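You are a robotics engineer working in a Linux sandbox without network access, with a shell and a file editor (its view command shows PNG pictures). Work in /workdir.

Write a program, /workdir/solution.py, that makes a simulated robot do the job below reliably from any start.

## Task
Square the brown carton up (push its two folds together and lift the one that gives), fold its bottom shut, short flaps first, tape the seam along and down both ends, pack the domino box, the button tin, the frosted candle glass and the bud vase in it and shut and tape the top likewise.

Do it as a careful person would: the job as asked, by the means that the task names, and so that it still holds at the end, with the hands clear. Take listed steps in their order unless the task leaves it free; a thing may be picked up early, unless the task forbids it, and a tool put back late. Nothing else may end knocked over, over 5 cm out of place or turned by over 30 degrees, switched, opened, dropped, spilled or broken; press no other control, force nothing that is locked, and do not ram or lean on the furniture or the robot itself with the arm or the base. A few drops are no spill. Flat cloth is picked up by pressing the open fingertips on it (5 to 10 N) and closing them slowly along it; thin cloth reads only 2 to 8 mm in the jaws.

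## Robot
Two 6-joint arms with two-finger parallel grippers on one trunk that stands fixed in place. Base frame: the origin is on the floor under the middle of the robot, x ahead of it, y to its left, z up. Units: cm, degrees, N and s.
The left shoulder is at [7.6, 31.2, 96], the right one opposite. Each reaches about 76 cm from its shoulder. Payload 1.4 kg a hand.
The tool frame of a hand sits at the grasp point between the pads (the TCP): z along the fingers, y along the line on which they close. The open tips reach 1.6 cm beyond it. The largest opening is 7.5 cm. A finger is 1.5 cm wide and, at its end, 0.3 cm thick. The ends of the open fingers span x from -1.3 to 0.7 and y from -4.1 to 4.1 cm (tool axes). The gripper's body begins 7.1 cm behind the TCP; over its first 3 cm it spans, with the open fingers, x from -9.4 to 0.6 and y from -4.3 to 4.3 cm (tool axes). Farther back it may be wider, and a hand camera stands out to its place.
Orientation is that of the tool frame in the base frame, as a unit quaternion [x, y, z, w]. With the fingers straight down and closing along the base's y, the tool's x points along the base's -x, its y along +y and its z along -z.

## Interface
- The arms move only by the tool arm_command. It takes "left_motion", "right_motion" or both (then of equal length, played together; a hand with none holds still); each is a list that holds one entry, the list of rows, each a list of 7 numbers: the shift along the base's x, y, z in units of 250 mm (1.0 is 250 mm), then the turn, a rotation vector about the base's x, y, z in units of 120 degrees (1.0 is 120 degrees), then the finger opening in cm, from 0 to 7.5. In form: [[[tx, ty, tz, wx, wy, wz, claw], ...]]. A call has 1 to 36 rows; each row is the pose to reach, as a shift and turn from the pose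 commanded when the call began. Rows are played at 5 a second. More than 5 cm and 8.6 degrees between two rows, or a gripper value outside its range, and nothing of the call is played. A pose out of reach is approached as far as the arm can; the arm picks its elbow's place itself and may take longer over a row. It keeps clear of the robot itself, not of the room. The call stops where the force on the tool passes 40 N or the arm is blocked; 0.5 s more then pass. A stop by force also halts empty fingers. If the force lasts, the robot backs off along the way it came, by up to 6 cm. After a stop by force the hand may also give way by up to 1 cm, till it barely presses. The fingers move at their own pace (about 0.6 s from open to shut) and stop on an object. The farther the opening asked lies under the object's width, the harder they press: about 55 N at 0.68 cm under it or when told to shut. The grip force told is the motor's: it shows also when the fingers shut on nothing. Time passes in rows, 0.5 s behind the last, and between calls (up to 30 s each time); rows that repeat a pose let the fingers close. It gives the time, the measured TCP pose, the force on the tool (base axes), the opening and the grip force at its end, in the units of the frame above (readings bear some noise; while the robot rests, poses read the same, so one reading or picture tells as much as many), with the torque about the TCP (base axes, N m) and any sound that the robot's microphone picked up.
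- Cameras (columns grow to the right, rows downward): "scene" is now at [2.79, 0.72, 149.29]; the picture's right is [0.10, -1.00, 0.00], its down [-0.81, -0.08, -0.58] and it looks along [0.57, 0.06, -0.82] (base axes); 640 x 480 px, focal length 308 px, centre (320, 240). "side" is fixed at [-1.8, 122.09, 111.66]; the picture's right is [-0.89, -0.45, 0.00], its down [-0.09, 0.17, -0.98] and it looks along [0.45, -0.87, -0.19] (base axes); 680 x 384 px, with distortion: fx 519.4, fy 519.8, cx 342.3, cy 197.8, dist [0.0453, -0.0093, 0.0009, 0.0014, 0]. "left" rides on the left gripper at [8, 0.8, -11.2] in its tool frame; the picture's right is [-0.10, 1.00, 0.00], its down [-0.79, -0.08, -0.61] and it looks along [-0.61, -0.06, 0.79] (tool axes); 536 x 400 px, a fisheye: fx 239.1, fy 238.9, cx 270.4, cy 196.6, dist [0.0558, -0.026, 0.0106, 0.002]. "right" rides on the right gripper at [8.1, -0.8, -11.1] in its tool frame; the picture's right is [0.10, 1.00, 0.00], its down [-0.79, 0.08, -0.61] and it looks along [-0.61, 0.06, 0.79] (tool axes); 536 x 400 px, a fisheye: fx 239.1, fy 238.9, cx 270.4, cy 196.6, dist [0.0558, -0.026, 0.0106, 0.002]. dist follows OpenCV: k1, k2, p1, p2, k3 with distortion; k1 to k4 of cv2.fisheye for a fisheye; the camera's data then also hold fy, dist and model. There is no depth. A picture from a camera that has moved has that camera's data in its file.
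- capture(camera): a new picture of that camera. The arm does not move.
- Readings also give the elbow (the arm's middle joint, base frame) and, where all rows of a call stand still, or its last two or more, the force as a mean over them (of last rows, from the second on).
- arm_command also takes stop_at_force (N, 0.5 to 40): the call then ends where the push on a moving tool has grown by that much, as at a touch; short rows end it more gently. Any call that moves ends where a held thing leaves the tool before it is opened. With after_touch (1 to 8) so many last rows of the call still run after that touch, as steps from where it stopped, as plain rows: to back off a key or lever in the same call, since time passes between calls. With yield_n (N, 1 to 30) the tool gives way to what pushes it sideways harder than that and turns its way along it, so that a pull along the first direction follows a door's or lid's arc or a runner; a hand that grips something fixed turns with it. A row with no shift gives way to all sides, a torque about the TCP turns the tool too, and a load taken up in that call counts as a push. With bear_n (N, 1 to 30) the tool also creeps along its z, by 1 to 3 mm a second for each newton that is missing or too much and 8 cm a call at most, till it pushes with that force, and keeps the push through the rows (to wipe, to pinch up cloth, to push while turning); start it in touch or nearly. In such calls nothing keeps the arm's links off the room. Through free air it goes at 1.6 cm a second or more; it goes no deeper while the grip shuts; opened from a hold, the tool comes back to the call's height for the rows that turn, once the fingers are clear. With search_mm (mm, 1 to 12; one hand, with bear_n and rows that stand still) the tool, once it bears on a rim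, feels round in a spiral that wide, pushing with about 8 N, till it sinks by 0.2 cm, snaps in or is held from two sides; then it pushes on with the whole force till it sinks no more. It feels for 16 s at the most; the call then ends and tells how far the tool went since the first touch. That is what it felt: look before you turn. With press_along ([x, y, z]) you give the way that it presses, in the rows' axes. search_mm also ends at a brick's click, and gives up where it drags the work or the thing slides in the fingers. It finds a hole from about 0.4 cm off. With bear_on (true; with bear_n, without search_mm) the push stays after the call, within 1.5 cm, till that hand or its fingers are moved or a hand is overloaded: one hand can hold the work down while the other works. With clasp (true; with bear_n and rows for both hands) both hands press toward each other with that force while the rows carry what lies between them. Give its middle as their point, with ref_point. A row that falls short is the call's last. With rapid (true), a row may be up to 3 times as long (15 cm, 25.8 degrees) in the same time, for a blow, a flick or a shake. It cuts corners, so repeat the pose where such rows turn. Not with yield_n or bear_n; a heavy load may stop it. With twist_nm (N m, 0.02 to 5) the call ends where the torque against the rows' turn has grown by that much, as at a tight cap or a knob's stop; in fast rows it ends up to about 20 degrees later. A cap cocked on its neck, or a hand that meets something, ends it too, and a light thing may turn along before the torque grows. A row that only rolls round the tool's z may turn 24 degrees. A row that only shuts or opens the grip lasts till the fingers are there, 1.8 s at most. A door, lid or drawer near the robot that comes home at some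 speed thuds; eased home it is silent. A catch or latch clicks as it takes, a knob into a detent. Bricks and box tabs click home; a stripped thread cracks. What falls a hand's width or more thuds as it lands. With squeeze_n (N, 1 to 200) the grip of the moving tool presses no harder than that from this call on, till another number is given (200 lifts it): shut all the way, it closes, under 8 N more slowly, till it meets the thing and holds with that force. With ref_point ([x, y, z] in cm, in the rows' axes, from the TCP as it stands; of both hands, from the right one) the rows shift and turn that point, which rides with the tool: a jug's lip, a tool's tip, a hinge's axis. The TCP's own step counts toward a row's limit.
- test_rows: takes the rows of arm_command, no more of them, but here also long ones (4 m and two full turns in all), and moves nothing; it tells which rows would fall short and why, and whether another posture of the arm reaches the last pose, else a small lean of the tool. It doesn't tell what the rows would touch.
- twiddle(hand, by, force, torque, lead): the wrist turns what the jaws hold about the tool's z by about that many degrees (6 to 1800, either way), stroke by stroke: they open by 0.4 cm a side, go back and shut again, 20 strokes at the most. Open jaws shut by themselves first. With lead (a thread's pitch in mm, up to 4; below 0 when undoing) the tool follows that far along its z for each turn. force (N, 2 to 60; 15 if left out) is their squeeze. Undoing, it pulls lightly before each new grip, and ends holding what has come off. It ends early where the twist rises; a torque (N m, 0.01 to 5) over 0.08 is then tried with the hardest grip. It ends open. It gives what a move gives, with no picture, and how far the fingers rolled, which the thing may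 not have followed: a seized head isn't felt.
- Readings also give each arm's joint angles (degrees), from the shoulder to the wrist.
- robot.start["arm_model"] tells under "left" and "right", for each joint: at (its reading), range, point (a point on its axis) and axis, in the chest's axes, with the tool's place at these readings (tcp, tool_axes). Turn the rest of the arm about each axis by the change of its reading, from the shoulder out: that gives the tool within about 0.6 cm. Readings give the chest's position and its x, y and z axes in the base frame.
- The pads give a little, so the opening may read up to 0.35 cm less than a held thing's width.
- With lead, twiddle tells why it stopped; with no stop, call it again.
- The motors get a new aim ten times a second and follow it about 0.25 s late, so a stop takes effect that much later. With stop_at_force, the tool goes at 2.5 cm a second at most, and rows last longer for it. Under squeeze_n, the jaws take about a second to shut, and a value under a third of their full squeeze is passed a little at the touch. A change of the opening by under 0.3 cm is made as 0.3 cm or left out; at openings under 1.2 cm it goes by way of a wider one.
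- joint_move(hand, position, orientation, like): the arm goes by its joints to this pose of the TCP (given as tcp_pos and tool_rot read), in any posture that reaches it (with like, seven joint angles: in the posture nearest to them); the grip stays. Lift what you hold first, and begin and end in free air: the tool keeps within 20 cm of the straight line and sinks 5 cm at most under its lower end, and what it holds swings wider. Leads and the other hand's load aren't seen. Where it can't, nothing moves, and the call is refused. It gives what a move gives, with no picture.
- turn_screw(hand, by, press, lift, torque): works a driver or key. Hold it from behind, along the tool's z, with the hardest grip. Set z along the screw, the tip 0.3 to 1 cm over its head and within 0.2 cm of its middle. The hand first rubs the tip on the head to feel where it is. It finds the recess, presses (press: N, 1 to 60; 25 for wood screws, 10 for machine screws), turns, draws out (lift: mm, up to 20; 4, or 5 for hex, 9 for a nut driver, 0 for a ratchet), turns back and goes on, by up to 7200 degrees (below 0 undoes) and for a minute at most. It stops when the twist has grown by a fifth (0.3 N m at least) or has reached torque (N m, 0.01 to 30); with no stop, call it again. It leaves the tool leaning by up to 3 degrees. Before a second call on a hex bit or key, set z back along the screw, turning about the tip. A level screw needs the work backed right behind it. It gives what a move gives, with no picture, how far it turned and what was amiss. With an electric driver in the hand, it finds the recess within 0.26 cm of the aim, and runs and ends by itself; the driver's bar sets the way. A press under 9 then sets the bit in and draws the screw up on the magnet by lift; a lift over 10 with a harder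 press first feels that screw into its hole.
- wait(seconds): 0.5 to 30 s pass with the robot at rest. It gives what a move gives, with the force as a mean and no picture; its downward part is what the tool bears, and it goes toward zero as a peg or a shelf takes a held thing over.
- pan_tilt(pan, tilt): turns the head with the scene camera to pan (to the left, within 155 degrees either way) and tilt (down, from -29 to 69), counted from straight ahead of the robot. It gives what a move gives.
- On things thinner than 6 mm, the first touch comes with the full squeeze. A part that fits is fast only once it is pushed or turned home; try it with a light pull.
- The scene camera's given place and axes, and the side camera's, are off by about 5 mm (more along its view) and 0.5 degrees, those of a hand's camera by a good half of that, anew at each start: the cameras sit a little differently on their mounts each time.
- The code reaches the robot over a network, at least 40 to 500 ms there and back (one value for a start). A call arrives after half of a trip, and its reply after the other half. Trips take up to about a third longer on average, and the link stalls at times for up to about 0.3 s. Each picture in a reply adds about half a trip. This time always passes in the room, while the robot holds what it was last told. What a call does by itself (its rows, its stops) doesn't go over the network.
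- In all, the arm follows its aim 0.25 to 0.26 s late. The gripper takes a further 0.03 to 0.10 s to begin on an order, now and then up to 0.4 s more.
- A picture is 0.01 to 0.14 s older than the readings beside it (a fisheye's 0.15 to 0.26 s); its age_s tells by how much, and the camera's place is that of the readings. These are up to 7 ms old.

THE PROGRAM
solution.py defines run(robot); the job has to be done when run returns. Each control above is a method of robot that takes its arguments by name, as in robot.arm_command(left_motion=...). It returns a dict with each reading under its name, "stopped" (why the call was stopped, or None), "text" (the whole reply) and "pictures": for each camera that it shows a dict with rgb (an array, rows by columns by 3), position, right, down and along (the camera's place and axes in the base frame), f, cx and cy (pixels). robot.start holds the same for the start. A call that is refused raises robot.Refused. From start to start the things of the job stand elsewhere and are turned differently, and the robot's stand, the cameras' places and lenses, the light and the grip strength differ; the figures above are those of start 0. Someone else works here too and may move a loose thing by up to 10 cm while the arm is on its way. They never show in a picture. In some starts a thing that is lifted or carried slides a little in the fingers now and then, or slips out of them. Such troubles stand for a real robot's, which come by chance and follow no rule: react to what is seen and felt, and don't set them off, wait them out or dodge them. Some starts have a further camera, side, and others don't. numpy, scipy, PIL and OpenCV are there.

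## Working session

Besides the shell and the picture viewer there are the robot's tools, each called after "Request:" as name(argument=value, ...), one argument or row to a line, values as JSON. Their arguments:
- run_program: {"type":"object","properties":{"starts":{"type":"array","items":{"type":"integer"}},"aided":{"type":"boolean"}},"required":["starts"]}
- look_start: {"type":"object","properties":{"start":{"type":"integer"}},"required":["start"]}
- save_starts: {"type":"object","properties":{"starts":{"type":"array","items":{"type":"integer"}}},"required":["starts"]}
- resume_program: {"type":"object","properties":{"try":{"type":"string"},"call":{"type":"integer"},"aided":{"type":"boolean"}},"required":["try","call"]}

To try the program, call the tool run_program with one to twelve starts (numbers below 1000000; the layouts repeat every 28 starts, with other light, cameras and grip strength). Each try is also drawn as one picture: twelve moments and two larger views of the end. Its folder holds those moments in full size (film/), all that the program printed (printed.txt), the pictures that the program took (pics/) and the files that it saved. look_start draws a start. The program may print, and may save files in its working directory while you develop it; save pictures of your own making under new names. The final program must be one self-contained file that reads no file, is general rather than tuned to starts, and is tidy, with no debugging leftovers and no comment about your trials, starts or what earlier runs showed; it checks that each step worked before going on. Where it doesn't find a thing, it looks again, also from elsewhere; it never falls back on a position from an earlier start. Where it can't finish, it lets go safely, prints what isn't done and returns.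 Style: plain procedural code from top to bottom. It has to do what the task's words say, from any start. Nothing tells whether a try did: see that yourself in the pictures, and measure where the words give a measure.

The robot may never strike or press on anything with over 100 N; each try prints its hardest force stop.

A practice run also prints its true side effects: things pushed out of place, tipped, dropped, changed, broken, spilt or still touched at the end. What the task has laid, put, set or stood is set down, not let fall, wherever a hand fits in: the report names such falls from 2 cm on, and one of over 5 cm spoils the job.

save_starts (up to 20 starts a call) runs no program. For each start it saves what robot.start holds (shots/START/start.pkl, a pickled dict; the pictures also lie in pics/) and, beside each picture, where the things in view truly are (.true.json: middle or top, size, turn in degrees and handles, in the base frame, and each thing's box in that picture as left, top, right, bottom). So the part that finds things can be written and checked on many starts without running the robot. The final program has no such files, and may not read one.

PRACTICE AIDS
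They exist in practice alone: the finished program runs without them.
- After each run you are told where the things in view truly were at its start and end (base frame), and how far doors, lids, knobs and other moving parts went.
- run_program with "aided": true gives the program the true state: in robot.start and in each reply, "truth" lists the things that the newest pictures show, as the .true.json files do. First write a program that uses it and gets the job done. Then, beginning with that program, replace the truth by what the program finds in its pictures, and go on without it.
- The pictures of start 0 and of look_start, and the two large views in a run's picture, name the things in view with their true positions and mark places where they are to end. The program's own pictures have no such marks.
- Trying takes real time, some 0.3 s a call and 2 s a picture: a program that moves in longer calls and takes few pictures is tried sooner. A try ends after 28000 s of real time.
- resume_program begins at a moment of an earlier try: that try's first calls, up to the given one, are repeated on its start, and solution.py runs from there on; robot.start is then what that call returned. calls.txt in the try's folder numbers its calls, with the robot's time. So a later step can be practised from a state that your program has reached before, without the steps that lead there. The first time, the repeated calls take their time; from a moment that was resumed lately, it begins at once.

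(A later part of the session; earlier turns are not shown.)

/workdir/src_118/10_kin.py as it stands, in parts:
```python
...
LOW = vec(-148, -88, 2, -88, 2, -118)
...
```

```bash
cd /workdir && awk '/MARK 19/{c++} c>=1&&c<=3' runs/121_start28/log.txt | cut -c1-210 | head -90
```

```text
MARK 19 shut_short_flaps  449 t=926
#450 capture scene
    see 5273/0.99 (1) [43.3 -4.6 79.1] turn -5.4 shear -2.0 flaps [2.0, -3.0, -2.0, 1.0] ERR [-0.2 -0.2 -0.2] 0.6 max 0.6
     wall 88.7 bot - - 90 - top -0 - -2 1
#451 t=932 | L [44.9 13.  96. ] e[-0.1 -0.1 -0.2] r[-0. -0. -0.] F[-0.  0.  1.] g4.00 | R [ 42.  -21.3  96. ] e[ 0.2 -0.1  0.1] r[-1. -0. -0.] F[-0.  1. -0.] g5.99  
#452 t=934 | L [44.8 12.4 90.8] e[-0.1  0.  -0.1] r[-0. -0. -0.] F[-0.  0.  0.] g4.00 | R [ 41.3 -19.7  83.7] e[-0.6  0.1 -0. ] r[0. 1. 0.] F[ 1.  0. -1.] g5.99  
#453 t=935 | L [44.4  9.2 90.5] e[-0.2  0.   0. ] r[ 0. -0. -0.] F[-0. -0. -0.] g4.00 | R [ 41.9 -17.1  83.7] e[-0.2 -0.1 -0.1] r[0. 0. 0.] F[ 0. -0. -0.] g5.99  
#454 t=936 | L [44.3  8.6 90.7] e[-0.1  2.1  0.1] r[3. 1. 2.] F[ 0. -3. -1.] g4.00 | R [ 42.  -16.7  83.8] e[-0.3 -0.6 -0.4] r[-1.  1. -1.] F[0. 1. 0.] g5.99  
     wall 88.7 bot 90 90 90 - top -0 4 2 2 [43.5 -4.4 79.2] -5.2
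    push -13.4 3.7 5.7 0.0
#455 t=938 | L [44.4  8.5 90.7] e[0.  3.1 0.1] r[5. 1. 2.] F[-0. -4. -1.] g4.00 | R [ 42.  -16.7  83.8] e[-0.3 -0.9 -0.5] r[-2.  1. -1.] F[0. 2. 0.] g5.99  
     wall 88.7 bot 90 90 90 - top -0 4 2 2 [43.5 -4.5 79.3] -5.6
    push -12.8 5.2 5.7 0.0
#456 t=938 | L [44.5  8.4 90.7] e[0.3 3.9 0.2] r[6. 0. 3.] F[-0. -6. -1.] g4.00 | R [ 42.  -16.7  83.9] e[-0.3 -1.4 -0.7] r[-3.  1. -2.] F[0. 3. 0.] g5.99  
     wall 88.7 bot 90 90 90 - top -0 4 2 2 [43.6 -4.5 79.3] -6.0
    push -12.1 6.7 5.7 0.0
#457 t=940 | L [44.6  8.3 90.8] e[0.4 4.6 0.3] r[8. 0. 4.] F[-1. -7. -2.] g4.00 | R [ 42.2 -16.6  84. ] e[-0.1 -1.9 -0.8] r[-4.  1. -2.] F[ 0.  5. -0.] g5.99  
     wall 88.7 bot 90 90 90 - top -0 4 2 2 [43.6 -4.5 79.3] -6.0
    push -11.5 8.1 5.7 0.0
#458 t=941 | L [44.6  8.3 90.7] e[0.5 5.4 0.3] r[ 9. -0.  4.] F[-1. -8. -2.] g4.00 | R [ 42.5 -16.6  84.1] e[ 0.1 -2.4 -1. ] r[-5.  1. -3.] F[ 0.  6. -0.] g5.99  
     wall 88.7 bot 90 90 90 - top -0 4 2 2 [43.6 -4.6 79.3] -6.3
    push -10.9 9.6 5.7 0.0
#459 t=942 | L [44.6  8.2 90.7] e[0.6 6.2 0.4] r[11. -0.  4.] F[ -1. -10.  -3.] g4.00 | R [ 42.5 -16.6  84.2] e[ 0.1 -2.9 -1.2] r[-7.  1. -3.] F[ 0.  7. -0.] g5.99  
     wall 88.7 bot 90 90 90 - top -0 4 2 2 [43.6 -4.6 79.3] -6.3
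    push -10.3 11.1 5.7 0.0
#460 t=943 | L [44.6  8.1 90.7] e[0.8 7.  0.5] r[12. -0.  5.] F[ -1. -11.  -4.] g4.00 | R [ 42.6 -16.5  84.3] e[ 0.2 -3.3 -1.4] r[-8.  1. -4.] F[ 0.  9. -0.] g5.99  
     wall 88.7 bot 90 90 90 - top -0 4 2 2 [43.7 -4.6 79.3] -6.4
    push -9.7 12.6 5.6 0.0
#461 t=944 | L [44.6  8.1 90.8] e[1.  7.8 0.5] r[14. -0.  5.] F[ -1. -12.  -4.] g4.00 | R [ 42.6 -16.5  84.3] e[ 0.3 -3.8 -1.7] r[-9.  1. -4.] F[ 0. 10. -0.] g5.99  
     wall 88.7 bot 90 90 90 - top -0 4 2 2 [43.7 -4.6 79.3] -6.4
    push -8.9 14.0 5.6 0.0
#462 t=945 | L [44.6  8.  90.7] e[1.1 8.6 0.5] r[15. -0.  6.] F[ -1. -14.  -5.] g4.00 | R [ 42.7 -16.4  84.3] e[ 0.3 -4.3 -1.9] r[-10.   1.  -5.] F[ 0. 11. -0.] g5.99  
     wall 88.7 bot 90 90 90 - top -0 4 2 2 [43.7 -4.6 79.3] -6.8
    push -8.6 15.6 5.6 0.0
IN shut_short_flaps:1640
Trouble: a flap is stuck
#463 t=950 | L [ 40.6  10.8 104.3] e[ 0.3 -0.   0.3] r[-0. -1.  0.] F[-0.  0. -1.] g6.18 | R [ 42.7 -18.1 104.3] e[0.1 0.1 0.3] r[-0. -1.  0.] F[-0.  0. -1.] g7.51  
#464 t=955 | L [ 30.1  42.  106.1] e[0.1 0.1 0.1] r[ 0. -0. -0.] F[-0. -0. -0.] g7.48 | R [ 29.4 -41.7 105.8] e[-0.6  0.3 -0.2] r[ 1.  2. -0.] F[ 1. -0.  1.] g7.51  
MARK 19 shut_short_flaps  464 t=955
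#465 capture scene
    see 5049/0.77 5191/0.99 (2) [43.6 -4.8 79.1] turn -6.8 shear -2.0 flaps [2.0, -3.0, -1.0, 3.0] ERR [-0.2 -0.1 -0.2] 0.8 max 0.6
     wall 88.7 bot - - 90 - top -0 - 2 1
#466 t=960 | L [45.7 12.8 96. ] e[ 0.  -0.1 -0.2] r[-0.  0.  1.] F[-0.  0.  1.] g4.05 | R [ 41.6 -21.5  95.9] e[-0.  -0.2  0. ] r[-1.  0. -1.] F[ 0.  1. -0.] g6.02  
#467 t=961 | L [45.5 12.1 90.9] e[-0.1 -0.   0.1] r[-0. -0.  0.] F[ 0.  0. -0.] g4.05 | R [ 41.2 -19.9  83.5] e[-0.6  0.  -0.2] r[0. 1. 0.] F[ 1. -0.  0.] g6.02  
#468 t=963 | L [44.9  9.1 90.6] e[-0.3  0.1  0.1] r[ 0.  0. -0.] F[ 0. -0. -0.] g4.05 | R [ 41.9 -17.3  83.6] e[-0.2 -0.1 -0.2] r[0. 0. 0.] F[ 0. -0.  1.] g6.02  
#469 t=964 | L [44.8  8.3 90.8] e[-0.1  2.1  0.2] r[3. 1. 2.] F[ 0. -3. -1.] g4.05 | R [ 42.2 -16.9  83.9] e[-0.  -0.7 -0.3] r[-1.  0. -1.] F[0. 1. 0.] g6.02  
     wall 88.7 bot 90 90 90 - top -0 4 2 2 [43.8 -4.7 79.2] -6.3
    push -12.5 3.6 5.8 0.0
#470 t=965 | L [44.9  8.2 90.8] e[0.1 3.1 0.2] r[5. 0. 2.] F[-0. -4. -1.] g4.05 | R [ 42.2 -16.9  83.9] e[-0.  -0.9 -0.4] r[-2.  0. -1.] F[0. 2. 0.] g6.02  
     wall 88.7 bot 90 90 90 - top -0 4 2 2 [43.8 -4.7 79.2] -6.7
    push -12.3 5.1 5.8 0.0
#471 t=966 | L [45.   8.1 90.8] e[0.3 3.8 0.3] r[6. 0. 3.] F[-0. -6. -2.] g4.05 | R [ 42.3 -16.9  84. ] e[-0.  -1.4 -0.6] r[-3.  1. -2.] F[0. 3. 0.] g6.02  
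     wall 88.7 bot 90 90 90 - top -0 4 2 2 [43.8 -4.7 79.2] -7.1
    push -11.4 6.6 5.8 0.0
#472 t=967 | L [45.   8.1 90.8] e[0.4 4.6 0.4] r[8. 0. 3.] F[-1. -7. -2.] g4.05 | R [ 42.4 -16.9  84. ] e[-0.  -1.9 -0.9] r[-4.  1. -2.] F[0. 4. 0.] g6.02  
     wall 88.7 bot 90 90 90 - top -0 4 2 2 [43.8 -4.7 79.2] -7.1
    push -11.0 8.1 5.7 0.0
#473 t=968 | L [45.   8.  90.8] e[0.6 5.4 0.5] r[9. 0. 4.] F[-1. -8. -3.] g4.05 | R [ 42.5 -16.8  84.1] e[ 0.  -2.3 -1. ] r[-5.  1. -3.] F[ 0.  6. -0.] g6.02  
     wall 88.7 bot 90 90 90 - top -0 4 2 2 [43.8 -4.7 79.2] -7.5
    push -10.1 9.5 5.7 0.0
#474 t=970 | L [45.2  7.9 90.8] e[0.9 6.2 0.5] r[11. -0.  5.] F[ -1. -10.  -3.] g4.05 | R [ 42.5 -16.7  84.1] e[ 0.  -2.8 -1.3] r[-6.  1. -3.] F[ 0.  7. -0.] g6.02  
     wall 88.7 bot 90 90 90 - top -0 4 2 2 [43.9 -4.8 79.2] -7.9
    push -9.4 11.0 5.7 0.0
#475 t=970 | L [45.2  7.8 90.8] e[1.1 7.  0.6] r[12. -1.  5.] F[ -1. -11.  -4.] g4.05 | R [ 42.5 -16.7  84.1] e[ 0.1 -3.3 -1.6] r[-8.  1. -4.] F[0. 8. 0.] g6.02  
     wall 88.7 bot 90 90 90 - top -0 4 2 2 [43.9 -4.8 79.2] -7.9
    push -8.9 12.5 5.7 0.0
#476 t=972 | L [45.2  7.8 90.8] e[1.2 7.7 0.7] r[13. -1.  6.] F[ -1. -12.  -4.] g4.05 | R [ 42.5 -16.7  84.2] e[ 0.1 -3.8 -1.9] r[-9.  2. -5.] F[ 1. 10.  0.] g6.02  
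     wall 88.7 bot 90 90 90 - top -0 4 2 2 [44.  -4.8 79.2] -7.8
    push -8.0 13.9 5.7 0.0
#477 t=973 | L [45.2  7.7 90.8] e[1.4 8.5 0.7] r[15. -1.  6.] F[ -2. -14.  -5.] g4.05 | R [ 42.6 -16.6  84.2] e[ 0.1 -4.3 -2.1] r[-10.   2.  -5.] F[ 1. 11.  0.] g6.02  
     wall 88.7 bot 90 90 90 - top -0 4 2 2 [44.  -4.8 79.2] -7.8
    push -7.7 15.4 5.7 0.0
IN shut_short_flaps:1640
Trouble: a flap is stuck
#478 t=978 | L [ 40.   11.3 103.9] e[-0.1  0.2 -0.1] r[ 0. -0.  0.] F[-0. -0.  0.] g6.24 | R [ 42.6 -18.4 104.2] e[ 0.2 -0.1  0.2] r[-0. -1.  0.] F[-0.  0. -1.] g7.51  
#479 t=982 | L [ 30.1  42.1 106.1] e[0.1 0.1 0.1] r[ 0. -0. -0.] F[ 0. -0. -1.] g7.51 | R [ 29.7 -42.  105.9] e[-0.3  0.  -0.1] r[ 1.  1. -0.] F[ 1. -0.  1.] g7.51  
MARK 19 shut_short_flaps  479 t=982
#480 capture scene
    see 4988/0.75 5165/0.99 (2) [43.8 -5.1 79.1] turn -8.4 shear -2.0 flaps [3.0, -3.0, -1.0, 3.0] ERR [-0.1 -0.3 -0.2] -0.2 max 0.7
     wall 88.7 bot - - 90 - top -0 4 2 1
#481 t=987 | L [46.  12.4 96. ] e[-0.4 -0.1 -0.1] r[0. 1. 0.] F[0. 0. 0.] g4.02 | R [ 41.6 -21.6  95.8] e[ 0.3  0.  -0.1] r[-1. -0. -0.] F[-1.  0.  1.] g5.94  
#482 t=989 | L [46.4 11.7 90.8] e[ 0.  -0.1 -0.1] r[-0. -0. -0.] F[-0.  0.  0.] g4.02 | R [ 41.  -20.   83.5] e[-0.6  0.1 -0.3] r[-0.  2. -0.] F[ 1. -0.  1.] g5.94  
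#483 t=990 | L [45.6  8.7 90.5] e[-0.2  0.   0.1] r[-0. -0. -0.] F[-0.  0. -0.] g4.02 | R [ 41.8 -17.4  83.7] e[-0.2  0.  -0.1] r[0. 0. 0.] F[ 0. -0.  0.] g5.94  
#484 t=992 | L [45.6  8.1 90.6] e[0.2 2.3 0.1] r[3. 1. 2.] F[-0. -3. -1.] g4.02 | R [ 42.4 -17.1  84.1] e[ 0.2 -0.6 -0.1] r[-1.  0. -1.] F[ 0.  2. -0.] g5.94  
     wall 88.7 bot 90 90 90 - top -0 4 2 2 [44.  -4.9 79.2] -9.0
    push -14.8 3.9 5.7 0.0
#485 t=993 | L [45.7  8.1 90.7] e[0.4 3.2 0.1] r[5. 1. 3.] F[-0. -4. -1.] g4.02 | R [ 42.4 -17.1  84.2] e[ 0.2 -0.9 -0.2] r[-2.  0. -1.] F[ 0.  3. -1.] g5.94  
     wall 88.7 bot 90 90 90 - top -0 4 2 2 [44.1 -4.9 79.3] -9.0
    push -14.4 5.4 5.7 0.0
#486 t=994 | L [45.7  8.  90.6] e[0.5 4.  0.2] r[6. 0. 3.] F[-1. -6. -1.] g4.02 | R [ 42.5 -17.1  84.2] e[ 0.2 -1.4 -0.5] r[-3.  1. -2.] F[ 0.  4. -0.] g5.94  
```

```bash
cd /workdir && for s in 28 54; do echo == $s; awk '/MARK 15/{c=1} /MARK 19/{c=0} c' runs/121_start$s/log.txt | grep -E 'MARK|wall|Trouble|hold' | cut -c1-120 | awk '{k=$0; sub(/\[.*/,"",k); if (k!=p) print; p=k}' | head -50; done
```

```text
== 28
MARK 15 pack domino box 359 t=739
     wall 88.8 bot - - 94 - top 1 - -1 1
pack hold [(np.float64(1.7446962478342907), 'left', (180, 24, 3.9, 0, 0))]
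     wall 88.8 bot 90 90 94 - top 1 5 -1 1 [43.6 -4.  79.2] -4.1
     wall 88.8 bot 90 90 94 93 top 1 5 -1 - [43.8 -4.  79.3] -4.1
     wall 88.8 bot 90 90 91 92 top 1 5 -1 - [43.9 -4.1 79.2] -4.5
     wall 88.8 bot 90 90 90 - top 1 5 -1 1 [44.1 -4.2 79.2] -4.1
MARK 15 pack domino box 374 t=773
     wall 88.8 bot - - - - top 1 - -1 1
MARK 16 pack button tin 375 t=773
     wall 88.8 bot - - - - top 1 - -1 1
pack hold [(np.float64(1.7315915356480385), 'left', (180, 20, 3.2, 0, 0))]
Trouble: stopped in row 3 (left hand): the held thing left the tool; the commanded pose is now the measured one
Trouble: stopped in row 1 (left hand): the held thing left the tool; the commanded pose is now the measured one
MARK 16 pack button tin 385 t=794
     wall 88.8 bot - - - - top 1 - -1 1
pack hold []
MARK 16 pack button tin 401 t=823
     wall 88.8 bot - - - - top 1 - -1 1
pack hold [(np.float64(1.0558389446800625), 'left', (180, 20, 3.2, 0, 0))]
     wall 88.8 bot 90 90 90 - top 1 5 -1 1 [44.1 -4.2 79.2] -4.1
     wall 88.8 bot 90 90 90 90 top -0 5 -1 - [43.8 -4.2 79.2] -4.9
     wall 88.7 bot 90 90 90 90 top -0 5 -2 - [43.8 -4.2 79.2] -4.9
     wall 88.7 bot 90 90 90 - top -0 5 -2 1 [43.5 -4.3 79.2] -5.2
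MARK 16 pack button tin 416 t=858
     wall 88.7 bot - - 90 - top -0 - -2 1
MARK 17 pack bud vase 417 t=858
     wall 88.7 bot - - 90 - top -0 - -2 1
pack hold [(2.37, 'right', (40, 48, 0.0, 0, 0))]
     wall 88.7 bot 90 90 - 90 top -0 5 -2 1 [43.5 -4.3 79.2] -5.2
     wall 88.7 bot 90 90 90 90 top -0 5 -2 1 [43.5 -4.3 79.2] -5.2
     wall 88.7 bot 90 90 90 90 top -0 5 - 1 [43.5 -4.3 79.2] -5.2
     wall 88.7 bot 90 90 - 90 top -0 5 -2 1 [43.5 -4.3 79.2] -5.2
MARK 17 pack bud vase 432 t=892
     wall 88.7 bot - - 90 - top -0 - -2 1
MARK 18 pack frosted candle glass 433 t=892
     wall 88.7 bot - - 90 - top -0 - -2 1
pack hold [(2.4, 'right', (10, 45, 0.0, 0, 0))]
     wall 88.7 bot 90 90 - 90 top -0 5 -2 1 [43.5 -4.3 79.2] -5.2
     wall 88.7 bot 90 90 90 90 top -0 5 - 1 [43.5 -4.3 79.2] -5.2
     wall 88.7 bot 90 90 - 90 top -0 4 -2 1 [43.5 -4.3 79.2] -5.2
MARK 18 pack frosted candle glass 448 t=926
     wall 88.7 bot - - 90 - top -0 - -2 1
== 54
MARK 15 pack domino box 498 t=954
     wall 88.6 bot - - - - top -0 - -1 1
pack hold [(np.float64(1.7446962478342907), 'left', (0, 24, 3.9, 0, 0))]
     wall 88.6 bot 90 90 90 - top -0 8 -1 1 [43.9 -3.9 79.2] -1.1
     wall 88.6 bot 90 90 90 91 top -0 7 -1 - [44.9 -4.2 79.2] 0.0
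     wall 88.6 bot 90 90 90 90 top -0 7 -1 - [45.  -4.2 79.2] 0.4
     wall 88.6 bot 90 90 90 - top -0 7 -1 -1 [45.1 -4.  79.2] 1.1
MARK 15 pack domino box 513 t=986
     wall 88.6 bot - - - - top -0 - -1 -1
MARK 16 pack button tin 514 t=986
     wall 88.6 bot - - - - top -0 - -1 -1
pack hold [(np.float64(1.7315915356480385), 'left', (0, 20, 3.2, 0, 0))]
Trouble: the button tin was missed
MARK 16 pack button tin 522 t=1004
     wall 88.6 bot - - - - top -0 - -1 -1
pack hold [(np.float64(1.7315915356480385), 'left', (0, 20, 3.2, 0, 0))]
Trouble: stopped in row 5 (left hand): the held thing left the tool; the commanded pose is now the measured one
MARK 16 pack button tin 532 t=1020
     wall 88.6 bot - - - - top -0 - -1 -1
pack hold [(np.float64(1.7315915356480385), 'left', (0, 20, 3.2, 0, 0))]
     wall 88.6 bot 90 90 90 - top -0 7 -1 -1 [45.1 -4.  79.2] 1.1
     wall 88.6 bot 90 90 90 90 top -0 7 -1 - [45.1 -4.  79.2] 1.1
     wall 88.6 bot 90 90 90 - top -0 7 -1 -2 [44.9 -3.9 79.2] 0.7
MARK 16 pack button tin 547 t=1052
     wall 88.6 bot - - - - top -0 - -1 -2
MARK 17 pack bud vase 548 t=1052
     wall 88.6 bot - - - - top -0 - -1 -2
pack hold [(2.37, 'right', (60, 48, 0.0, 0, 0))]
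     wall 88.6 bot 90 90 - 90 top -0 7 -1 -2 [44.9 -3.9 79.2] 0.7
     wall 88.6 bot 90 90 90 90 top -0 7 -1 -2 [44.9 -3.9 79.2] 0.7
     wall 88.6 bot 90 90 90 90 top -0 7 - -2 [44.9 -3.9 79.2] 0.7
     wall 88.6 bot 90 90 - 90 top -0 7 -1 -2 [44.9 -3.9 79.2] 0.7
MARK 17 pack bud vase 563 t=1082
     wall 88.6 bot - - - - top -0 - -1 -2
MARK 18 pack frosted candle glass 564 t=1082
     wall 88.6 bot - - - - top -0 - -1 -2
pack hold [(2.4, 'right', (-20, 45, 0.0, 0, 0))]
     wall 88.6 bot 90 90 - 90 top -0 7 -1 -2 [44.9 -3.9 79.2] 0.7
     wall 88.6 bot 90 90 90 90 top -0 7 - -2 [44.9 -3.9 79.2] 0.7
     wall 88.6 bot 90 90 90 90 top -0 7 - -1 [44.9 -4.5 79.2] 1.5
     wall 88.6 bot 90 90 - 90 top -0 7 -1 -1 [44.9 -4.5 79.2] 1.5
MARK 18 pack frosted candle glass 579 t=1112
     wall 88.6 bot - - - - top -0 - -1 -1
```

```bash
cd /workdir && for s in 6; do echo == $s; awk '/MARK 19/{c=1} /MARK 20/{n++} c&&n<2' runs/121_start$s/log.txt | grep -vE 'push' | cut -c1-200 | tail -52; done
```

```text
== 6
#437 t=761 | L [44.1  8.3 83.7] e[ 0.1  0.8 -0.3] r[1. 0. 1.] F[-0. -1.  0.] g5.98 | R [ 43.5 -11.4  83.7] e[1.2 0.8 1.1] r[ 3. -3.  1.] F[-1. -1. -3.] g4.08  
     wall 89.2 bot 90 90 90 - top -0 1 119 55 [43.8 -4.7 79.2] -0.7
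#438 t=764 | L [44.1 11.6 96.2] e[ 0.1 -0.2  0.1] r[ 0. -1. -0.] F[-0.  0. -0.] g5.98 | R [ 44.  -18.8  95.5] e[-0.   0.  -0.3] r[-0.  0. -0.] F[-0. -1.  1.] g4.08  
     wall 89.2 bot 90 90 90 - top -0 1 60 55 [43.8 -4.7 79.2] -0.7
#439 t=767 | L [ 29.8  41.9 106. ] e[-0.2 -0.1 -0. ] r[0. 0. 0.] F[ 0. -0. -0.] g7.49 | R [ 30.  -41.9 106.1] e[-0.   0.1  0.1] r[0. 0. 1.] F[ 0. -0. -0.] g7.49  
MARK 19 shut_short_flaps  439 t=767
#440 capture scene
    see 5841/0.98 5611/0.98 (2) [44.  -4.6 79.1] turn 0.2 shear -2.0 flaps [3.0, -4.0, 56.0, 60.0] ERR [ 0.2  0.1 -0.1] 1.4 max 0.7
     wall 89.2 bot - - - - top -0 - 60 -
#441 t=772 | L [43.7  6.6 94.7] e[-0.2  0.1 -0.3] r[0. 0. 0.] F[-0.  0.  1.] g3.98 | R [ 44.2 -15.8  94.9] e[ 0.2 -0.  -0.1] r[-0. -0. -0.] F[-0.  0.  0.] g3.96  
#442 t=776 | L [43.8  2.  84.2] e[ 0.7 -0.9  1.2] r[-3. -2.  0.] F[-0.  1. -2.] g3.98 | R [ 43.7 -12.   81.6] e[0.5 2.  1.3] r[ 5. -1.  1.] F[ 1. -3. -4.] g3.96  
     wall 89.2 bot 90 90 90 - top -0 1 139 103 [43.8 -4.7 79.2] -0.7
#443 t=777 | R [ 45.  -12.2  81.4] e[1.7 4.2 1.9] r[ 9. -4.  1.] F[ 1. -7. -6.] g3.96  
     wall 89.2 bot 90 90 90 - top -0 1 139 104 [43.8 -5.1 79.2] -0.7
#444 t=778 | R [ 44.3 -11.9  81.8] e[0.5 0.4 0.2] r[ 0. -1.  0.] F[-0. -0. -0.] g3.96  
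#445 t=781 | L [44.  11.6 96.9] e[ 0.1  0.1 -0. ] r[ 0. -0.  1.] F[-0. -0.  0.] g3.98 | R [ 44.3 -20.9  96.8] e[ 0.2 -0.1 -0.2] r[-0. -0. -0.] F[-0. -0.  1.] g3.96  
     wall 89.2 bot 90 90 90 - top -0 1 77 60 [43.8 -6.2 79.2] -1.1
#446 t=785 | L [ 29.7  41.8 105.9] e[-0.3 -0.2 -0.1] r[-0.  1.  0.] F[1. 0. 0.] g7.49 | R [ 29.8 -41.9 105.9] e[-0.2  0.1 -0.1] r[0. 0. 1.] F[ 0. -0.  0.] g7.46  
MARK 19 shut_short_flaps  446 t=785
#447 capture scene
    see 5951/0.98 5909/0.98 (2) [43.9 -6.2 79.1] turn -0.4 shear -2.0 flaps [3.0, -3.0, 60.0, 90.0] ERR [ 0.2 -0.  -0.3] 0.8 max 1.1
     wall 89.2 bot - - 90 - top -0 - 77 -
#448 t=790 | L [44.1  4.8 94.8] e[ 0.1 -0.2 -0.1] r[ 0. -0. -0.] F[-0.  1.  1.] g3.98 | R [ 51.5 -15.1  95.7] e[ 0.   0.  -0.2] r[-1.  0.  0.] F[-0. -0.  1.] g6.96  
#449 t=793 | L [43.8  0.7 85.4] e[ 0.4 -0.1  0.8] r[-1. -1.  1.] F[ 0. -1. -2.] g3.98 | R [ 51.6 -15.1  89.4] e[0.2 0.1 0. ] r[-0. -0.  0.] F[-0. -0.  0.] g6.96  
     wall 89.2 bot 90 90 90 - top -0 1 77 89 [43.8 -6.2 79.2] -1.1
#450 t=794 | R [ 51.6 -15.   89.5] e[0.1 0.1 0. ] r[ 0. -0.  0.] F[-0. -0.  0.] g0.29  
     wall 89.2 bot 90 90 90 - top -0 -1 77 89 [43.9 -6.3 79.2] -0.4
#451 t=796 | R [ 49.3 -15.2  89.3] e[1.5 0.1 2.3] r[ 1. -4. -0.] F[ 0.  2. -4.] g0.26  
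     wall 89.2 bot 90 90 90 - top -0 16 77 89 [43.3 -6.6 79.2] -0.7
#452 t=797 | R [ 47.9 -15.3  89.1] e[ 1.7 -0.2  3.3] r[ 2. -1. -3.] F[ 4.  8. -7.] g0.29 stopped in row 4 (right hand): the arm was blocked; the commanded pose is now the measured 
IN shut_short_flaps:1649 catch_short:1084
Trouble: stopped in row 4 (right hand): the arm was blocked; the commanded pose is now the measured one
#453 t=801 | L [ 43.8   2.  104. ] e[ 0.3 -0.   0. ] r[-0. -1. -0.] F[-1.  0.  0.] g6.19 | R [ 47.1 -17.4 104.2] e[0.1 0.1 0.2] r[-0. -1.  1.] F[-0. -0. -0.] g2.47  
#454 t=805 | L [ 29.9  41.9 106.1] e[-0.1 -0.1  0.1] r[ 0.  0. -0.] F[ 1. -0. -1.] g7.49 | R [ 30.1 -41.9 106. ] e[ 0.1  0.1 -0.1] r[ 0. -0.  1.] F[-0. -0.  0.] g7.46  
MARK 19 shut_short_flaps  454 t=805
#455 capture scene
    see 5555/0.96 5525/0.96 (2) [43.  -6.6 79.1] turn -6.8 shear -2.0 flaps [14.0, -3.0, 89.0, 96.0] ERR [ 0.2 -0.  -0.3] -0.7 max 1.5
     wall 87.4 bot - - 90 - top -0 12 77 -
MARK 20 shut_long_flaps  455 t=805
#456 capture scene
    see 5592/0.96 (1) [43.  -6.6 79.1] turn -6.6 shear -2.0 flaps [13.0, -3.0, 89.0, 96.0] ERR [ 0.2 -0.  -0.3] -0.5 max 1.5
     wall 87.4 bot - - 90 - top -0 12 77 -
#457 t=810 | L [36.2 -0.7 95.8] e[ 0.2  0.1 -0.5] r[1. 0. 0.] F[-0.  1.  2.] g6.98  
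#458 t=812 | L [36.  -0.9 89.3] e[ 0.  -0.1 -0.1] r[ 0. -0. -0.] F[-0.  0.  1.] g6.98  
#459 t=815 | L [36.  -1.  89.3] e[ 0.  -0.3  0. ] r[-0. -0. -0.] F[-0.  1.  1.] g0.26  
     wall 87.4 bot 90 90 90 - top -4 12 77 91 [43.2 -6.8 79.2] -7.1
#460 t=819 | L [39.  -5.7 89.8] e[ 0.4 -1.2  0.3] r[-1. -1. -2.] F[-1.  2.  1.] g0.26  
     wall 87.4 bot 90 90 90 - top 0 12 77 89 [44.8  0.  79.3] 75.2
#461 t=821 | L [38.6 -4.8 89.4] e[-0.1 -0.2 -0.1] r[ 0.  0. -0.] F[-0. -0.  0.] g5.02  
     wall 87.4 bot 90 90 90 - top 0 12 77 88 [44.8  0.3 79.2] 75.8
#462 t=822 | L [38.8 -4.8 97.3] e[ 0.2 -0.2  0. ] r[-0. -0.  0.] F[-1.  0.  0.] g5.02  
#463 t=826 | L [ 29.8  41.8 106. ] e[-0.2 -0.2 -0. ] r[0. 1. 0.] F[ 1. -0. -0.] g7.49 | R [ 29.8 -41.9 106.1] e[-0.2  0.1  0.1] r[0. 0. 0.] F[ 0. -0. -1.] g7.46  
```

```bash
cd /workdir
grep -v '^#' runs/121_start20/log.txt | grep -E 'MARK|plan|Trouble|hand sees|width|look|pack hold|c=|see ' | cut -c1-200 | awk '/MARK 1[0-3]/{s=1} /MARK 14/{s=0} !s' | head -120
```

```text
MARK 1 survey  0 t=0
    look box [0.0, 0.7] -0; tin [-0.7, 0.8] 2; vase [-0.5, 0.9]; glass [-0.5, 0.8]; tall [-0.1, 0.7] -8; short [-0.2, 0.6] -0; gun [-0.3, 1.3] 0
    look box [-0.6, 0.5] -0; tin [-1.1, 0.6] 3; vase [-0.9, 0.7]; glass [-0.8, 0.6]; tall [-0.4, 0.5] -8; short [-0.6, 0.4] -0; gun [-0.8, 1.1] 0
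MARK 2 move_gun gun aside 8 t=17
    look box [-0.6, 0.5] 0; tin [-1.2, 0.6] 4; vase [-0.9, 0.7]; glass [-0.8, 0.6]; tall [-0.5, 0.5] -8; short [-0.5, 0.5] -1; gun [-0.8, 1.2] 1
hand sees tape gun 7.3 [ 0.6 -0.2  0. ] 0.0 [ 0.  -0.3  0. ]
width tape gun 21.8
    red tape gun c=[54.9, -50.8, 76.9] y=6.0 t=0
MARK 2 move_gun gun aside 21 t=38
    look box [-0.6, 0.5] 0; tin [-1.1, 0.6] 3; vase [-0.9, 0.7]; glass [-0.9, 0.6]; tall [-0.5, 0.5] -8; short [-0.5, 0.4] 2; gun [-0.8, 1.4] -0
MARK 3 make_room  22 t=38
    see 6096/0.97 (1) [ 49.2 -20.6  74.3] turn 9.3 shear -88.7 flaps [0.0, 0.0, 0.0, 0.0] ERR [-0.5  0.5 -0.3] 0.2 max 1.0
    look box [-0.6, 0.5] 0; tin [-1.1, 0.6] 1; vase [-0.8, 0.7]; glass [-0.8, 0.6]; tall [-0.5, 0.5] -8; short [-0.5, 0.4] -0; gun [-0.8, 1.3] 0
plan button tin ('left', (180, 15, -2.25, -12, 14), (array([58., 40.]), np.float64(-169.11447294534128)))
hand sees button tin 4.0 [-0.6  0.   0. ] 3.0 [-0.3 -0.  -0.3]
width button tin 54.4
    button tin c=[58.5, 13.9, 75.8] y=-14.0 t=1
MARK 3 make_room  38 t=66
    see 6094/0.97 (1) [ 49.3 -20.5  74.3] turn 9.3 shear -88.7 flaps [0.0, 0.0, 0.0, 0.0] ERR [-0.5  0.6 -0.3] 0.2 max 1.0
    look box [-0.6, 0.5] 0; tin [-0.7, 0.6] 4; vase [-0.9, 0.7]; glass [-0.8, 0.6]; tall [-0.5, 0.5] -8; short [-0.5, 0.4] 0; gun [-0.8, 1.3] 0
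MARK 4 place_flat  40 t=66
    see 6097/0.97 (1) [ 49.3 -20.6  74.3] turn 9.3 shear -88.7 flaps [0.0, 0.0, 0.0, 0.0] ERR [-0.4  0.5 -0.3] 0.2 max 0.9
MARK 4 place_flat  52 t=90
    see 6189/0.97 6189/0.97 (2) [ 48.7 -18.7  74.3] turn 2.2 shear -88.7 flaps [0.0, 0.0, 0.0, 0.0] ERR [-0.5  0.4 -0.3] 0.4 max 0.9
MARK 5 prepare domino box 53 t=90
    look box [-0.6, 0.5] 0; tin [-0.6, 0.6] 4; vase [-0.8, 0.7]; glass [-0.8, 0.6]; tall [-0.5, 0.5] -8; short [-0.6, 0.4] -1; gun [-0.6, 1.2] 0
MARK 6 prepare button tin 54 t=90
    look box [-0.6, 0.5] 0; tin [-0.6, 0.6] 4; vase [-0.8, 0.7]; glass [-0.8, 0.6]; tall [-0.4, 0.5] -6; short [-0.5, 0.4] -0; gun [-0.6, 1.3] 0
plan button tin ('left', (180, 52, 0, 0, 0), (array([58., 40.]), np.float64(-169.11447294534128)))
hand sees button tin 2.3 [-0.1  0.   0. ] 9.0 [-0.  0. -0.]
width button tin 51.8
    button tin c=[58.7, 41.3, 75.7] y=10.0 t=0
MARK 6 prepare button tin 69 t=117
    look box [-0.6, 0.5] 0; tin [-0.7, 0.6] 5; vase [-0.9, 0.7]; glass [-0.8, 0.6]; tall [-0.4, 0.5] -6; short [-0.5, 0.4] -0; gun [-0.6, 1.3] 0
MARK 7 prepare bud vase 70 t=117
    look box [-0.6, 0.5] 0; tin [-0.6, 0.7] 4; vase [-0.9, 0.7]; glass [-0.8, 0.6]; tall [-0.5, 0.5] -5; short [-0.5, 0.4] -0; gun [-0.6, 1.3] 0
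MARK 8 prepare frosted candle glass 71 t=117
    look box [-0.6, 0.5] 0; tin [-0.6, 0.7] 5; vase [-0.9, 0.7]; glass [-0.9, 0.6]; tall [-0.4, 0.5] -4; short [-0.5, 0.4] -0; gun [-0.6, 1.3] 0
plan frosted candle glass ('right', (45, 52, 0, 0, 0), (array([ 67., -35.]), np.float64(-49.6858998395027)))
hand sees frosted candle glass 2.1 [ 1. -2.  0.] 0.0 [ 1.3 -1.8 -0.2]
width frosted candle glass 52.2
    frosted candle glass c=[64.3, 5.6, 77.2] y=-134.0 t=0
MARK 8 prepare frosted candle glass 86 t=150
    look box [-0.6, 0.5] 0; tin [-0.6, 0.6] 5; vase [-0.8, 0.7]; glass [-1.1, 1.0]; tall [-0.4, 0.5] -5; short [-0.5, 0.4] -0; gun [-0.6, 1.3] 0
MARK 9 make_room  87 t=150
    see 6175/0.97 (1) [ 48.7 -18.7  74.3] turn 2.6 shear -88.7 flaps [0.0, 0.0, 0.0, 0.0] ERR [-0.5  0.5 -0.3] 0.8 max 0.9
    look box [-0.6, 0.5] 0; tin [-0.6, 0.6] 6; vase [-0.8, 0.7]; glass [-1.1, 1.0]; tall [-0.5, 0.5] -6; short [-0.5, 0.4] -0; gun [-0.6, 1.3] 0
MARK 14 turn_over  362 t=716
    see 4273/0.99 (1) [45.6 -3.5 86.6] turn 75.8 shear -2.0 flaps [91.0, 90.0, 90.0, 90.0] ERR [-0.7  0.3 -0. ] -0.6 max 0.8
MARK 14 turn_over  369 t=734
    see 4084/0.99 4082/0.99 (2) [48.8 -2.9 86.6] turn 87.6 shear -2.0 flaps [91.0, 90.0, 90.0, 90.0] ERR [-0.7  0.3 -0. ] 0.2 max 0.9
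MARK 14 turn_over  382 t=759
    see 4459/0.94 2500/-0.21 (2) [40.4 -1.5 85.6] turn -2.6 shear -2.0 flaps [0.0, 0.0, 0.0, 0.0] ERR [-0.7  0.1  0.3] 0.6 max 1.0
Trouble: a flap was missed
MARK 14 turn_over  388 t=780
    see 4280/0.95 3789/0.81 (2) [43.8  5.5 79.1] turn -68.8 shear -2.0 flaps [0.0, 2.0, 0.0, 0.0] ERR [-0.6  0.8 -0.1] -2.9 max 1.1
MARK 14 turn_over  396 t=802
    see 4879/0.98 3517/0.75 (2) [42.6 -5.6 79.1] turn 0.2 shear -2.0 flaps [1.0, -2.0, 0.0, 2.0] ERR [-0.6  0.3 -0.1] 1.1 max 1.1
MARK 15 pack domino box 397 t=802
    see 4866/0.98 (1) [42.6 -5.6 79.1] turn 0.2 shear -2.0 flaps [1.0, -2.0, 0.0, 3.0] ERR [-0.6  0.3 -0.1] 1.1 max 1.1
    look box [-0.4, 0.5] 1; tin [-0.5, 0.7] 4; vase [-0.8, 0.7]; glass [-1.0, 1.0]; tall [-0.4, 0.6] -2; short [-0.5, 0.4] 0; gun [-0.9, 1.3] 0
pack hold [(np.float64(1.7446962478342907), 'left', (180, 24, 3.9, 0, 0))]
hand sees domino box 6.4 [-1.1 -0.4  0. ] 0.0 [-0.8 -0.5 -0.4]
width domino box 49.3
    domino box c=[56.6, 28.1, 75.7] y=-7.0 t=0
    domino box c=[43.6, -8.1, 95.1] y=-90.0 t=15
    domino box c=[46.0, -7.8, 80.8] y=-90.0 t=14
    domino box c=[46.5, -8.3, 77.2] y=-90.0 t=15
    domino box c=[46.6, -8.3, 76.4] y=-92.0 t=3
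MARK 15 pack domino box 412 t=835
    see 4412/0.98 (1) [43.1 -6.1 79.1] turn 1.5 shear -2.0 flaps [4.0, -4.0, -1.0, 1.0] ERR [-0.4  0.2 -0.1] 0.7 max 0.9
MARK 16 pack button tin 413 t=835
    see 4451/0.99 (1) [43.1 -6.2 79.1] turn 1.3 shear -2.0 flaps [4.0, -5.0, -1.0, 1.0] ERR [-0.4  0.2 -0.1] 0.5 max 0.9
    look tin [-0.7, 0.6] 4; vase [-0.9, 0.8]; glass [-1.0, 1.0]; tall [-0.5, 0.4] -0; short [-0.5, 0.4] 2; gun [-0.8, 1.3] 0
pack hold [(np.float64(1.7315915356480385), 'left', (180, 20, 3.2, 0, 0))]
hand sees button tin 5.7 [-2.8 -2.   0. ] -6.0 [-2.5 -2.1 -0.9]
width button tin 0.0
    button tin c=[59.0, 40.8, 75.7] y=13.0 t=0
Trouble: the button tin was missed
MARK 16 pack button tin 421 t=854
    see 4441/0.99 (1) [43.1 -6.1 79.1] turn 1.1 shear -2.0 flaps [4.0, -5.0, -1.0, 1.0] ERR [-0.4  0.2 -0.1] 0.3 max 1.0
    look tin [-0.5, 0.7] 5; vase [-0.9, 0.8]; glass [-1.0, 1.0]; tall [-0.5, 0.5] -2; short [-0.5, 0.4] -0; gun [-0.8, 1.3] -0
pack hold []
plan button tin ('left', (0, 52, 0, 0, 0), (array([58., 34.]), np.float64(-20.60129464500447)))
hand sees button tin 2.5 [ 0.4 -1.2  0. ] -7.5 [ 0.2 -1.2  0.1]
width button tin 51.2
    button tin c=[59.1, 41.4, 75.7] y=18.0 t=0
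MARK 16 pack button tin 437 t=883
    see 4450/0.99 (1) [43.1 -6.2 79.1] turn 0.9 shear -2.0 flaps [4.0, -5.0, -1.0, 1.0] ERR [-0.4  0.2 -0.1] 0.1 max 1.0
    look tin [-0.5, 0.5] 1; vase [-0.9, 0.8]; glass [-1.1, 1.0]; tall [-0.5, 0.5] -1; short [-0.5, 0.4] -0; gun [-0.7, 1.3] -0
pack hold [(np.float64(1.7315915356480385), 'left', (0, 20, 3.2, 0, 0))]
hand sees button tin 0.0 [ 14.4 -14.4   0. ] 12.0 [ 1.1 -3.5  7.2]
Trouble: the button tin is not where it was
MARK 16 pack button tin 443 t=896
    see 4439/0.98 (1) [43.1 -6.1 79.1] turn 1.1 shear -2.0 flaps [4.0, -5.0, -1.0, 1.0] ERR [-0.4  0.2 -0.1] 0.3 max 1.0
    look tin [-1.2, 0.3] 9; vase [-0.9, 0.8]; glass [-1.0, 1.0]; tall [-0.4, 0.6] -0; short [-0.5, 0.4] 0; gun [-0.9, 1.2] 0
pack hold [(np.float64(1.7315915356480385), 'left', (0, 20, 3.2, 0, 0))]
hand sees button tin 5.8 [ 1.1 -0.4  0. ] -4.5 [ 0.7 -0.3  0.6]
width button tin 52.2
    button tin c=[54.0, 28.6, 75.7] y=-12.0 t=1
    button tin c=[41.7, -9.3, 94.3] y=-95.0 t=22
    button tin c=[38.5, -7.6, 79.3] y=-93.0 t=9
    button tin c=[38.9, -8.2, 76.7] y=-91.0 t=7
    button tin c=[38.8, -8.2, 76.3] y=-90.0 t=3
MARK 16 pack button tin 458 t=928
    see 4517/0.99 (1) [41.3 -6.5 79.1] turn -0.4 shear -2.0 flaps [4.0, -4.0, -1.0, 2.0] ERR [-0.3  0.1 -0.1] 0.8 max 0.9
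MARK 17 pack bud vase 459 t=928
    see 4488/0.99 (1) [41.3 -6.5 79.1] turn 0.4 shear -2.0 flaps [4.0, -4.0, -1.0, 2.0] ERR [-0.2  0.1 -0.1] 1.5 max 0.8
    look vase [-0.8, 0.7]; glass [-1.1, 1.0]; tall [-0.4, 0.5] -3; short [-0.5, 0.4] 2; gun [-0.8, 1.4] 0
pack hold [(2.37, 'right', (30, 48, 0.0, 0, 0))]
hand sees bud vase 4.8 [-1.9 -2.2  0. ] 0.0 [-0.4 -1.4 -1.3]
width bud vase 0.0
    bud vase c=[73.0, -25.3, 77.6] y=-118.0 t=0
Trouble: the bud vase was missed
MARK 17 pack bud vase 467 t=948
    see 4502/0.99 (1) [41.3 -6.5 79.1] turn 0.0 shear -2.0 flaps [4.0, -4.0, -1.0, 2.0] ERR [-0.2  0.1 -0.1] 1.1 max 0.8
    look vase [-0.8, 0.7]; glass [-1.1, 1.0]; tall [-0.5, 0.5] -1; short [-0.6, 0.4] -0; gun [-0.8, 1.2] -0
pack hold [(2.37, 'right', (20, 48, 0.0, 0, 0))]
hand sees bud vase 5.9 [-0.7 -1.1  0. ] 0.0 [-0.  -0.9 -0.5]
width bud vase 0.0
```

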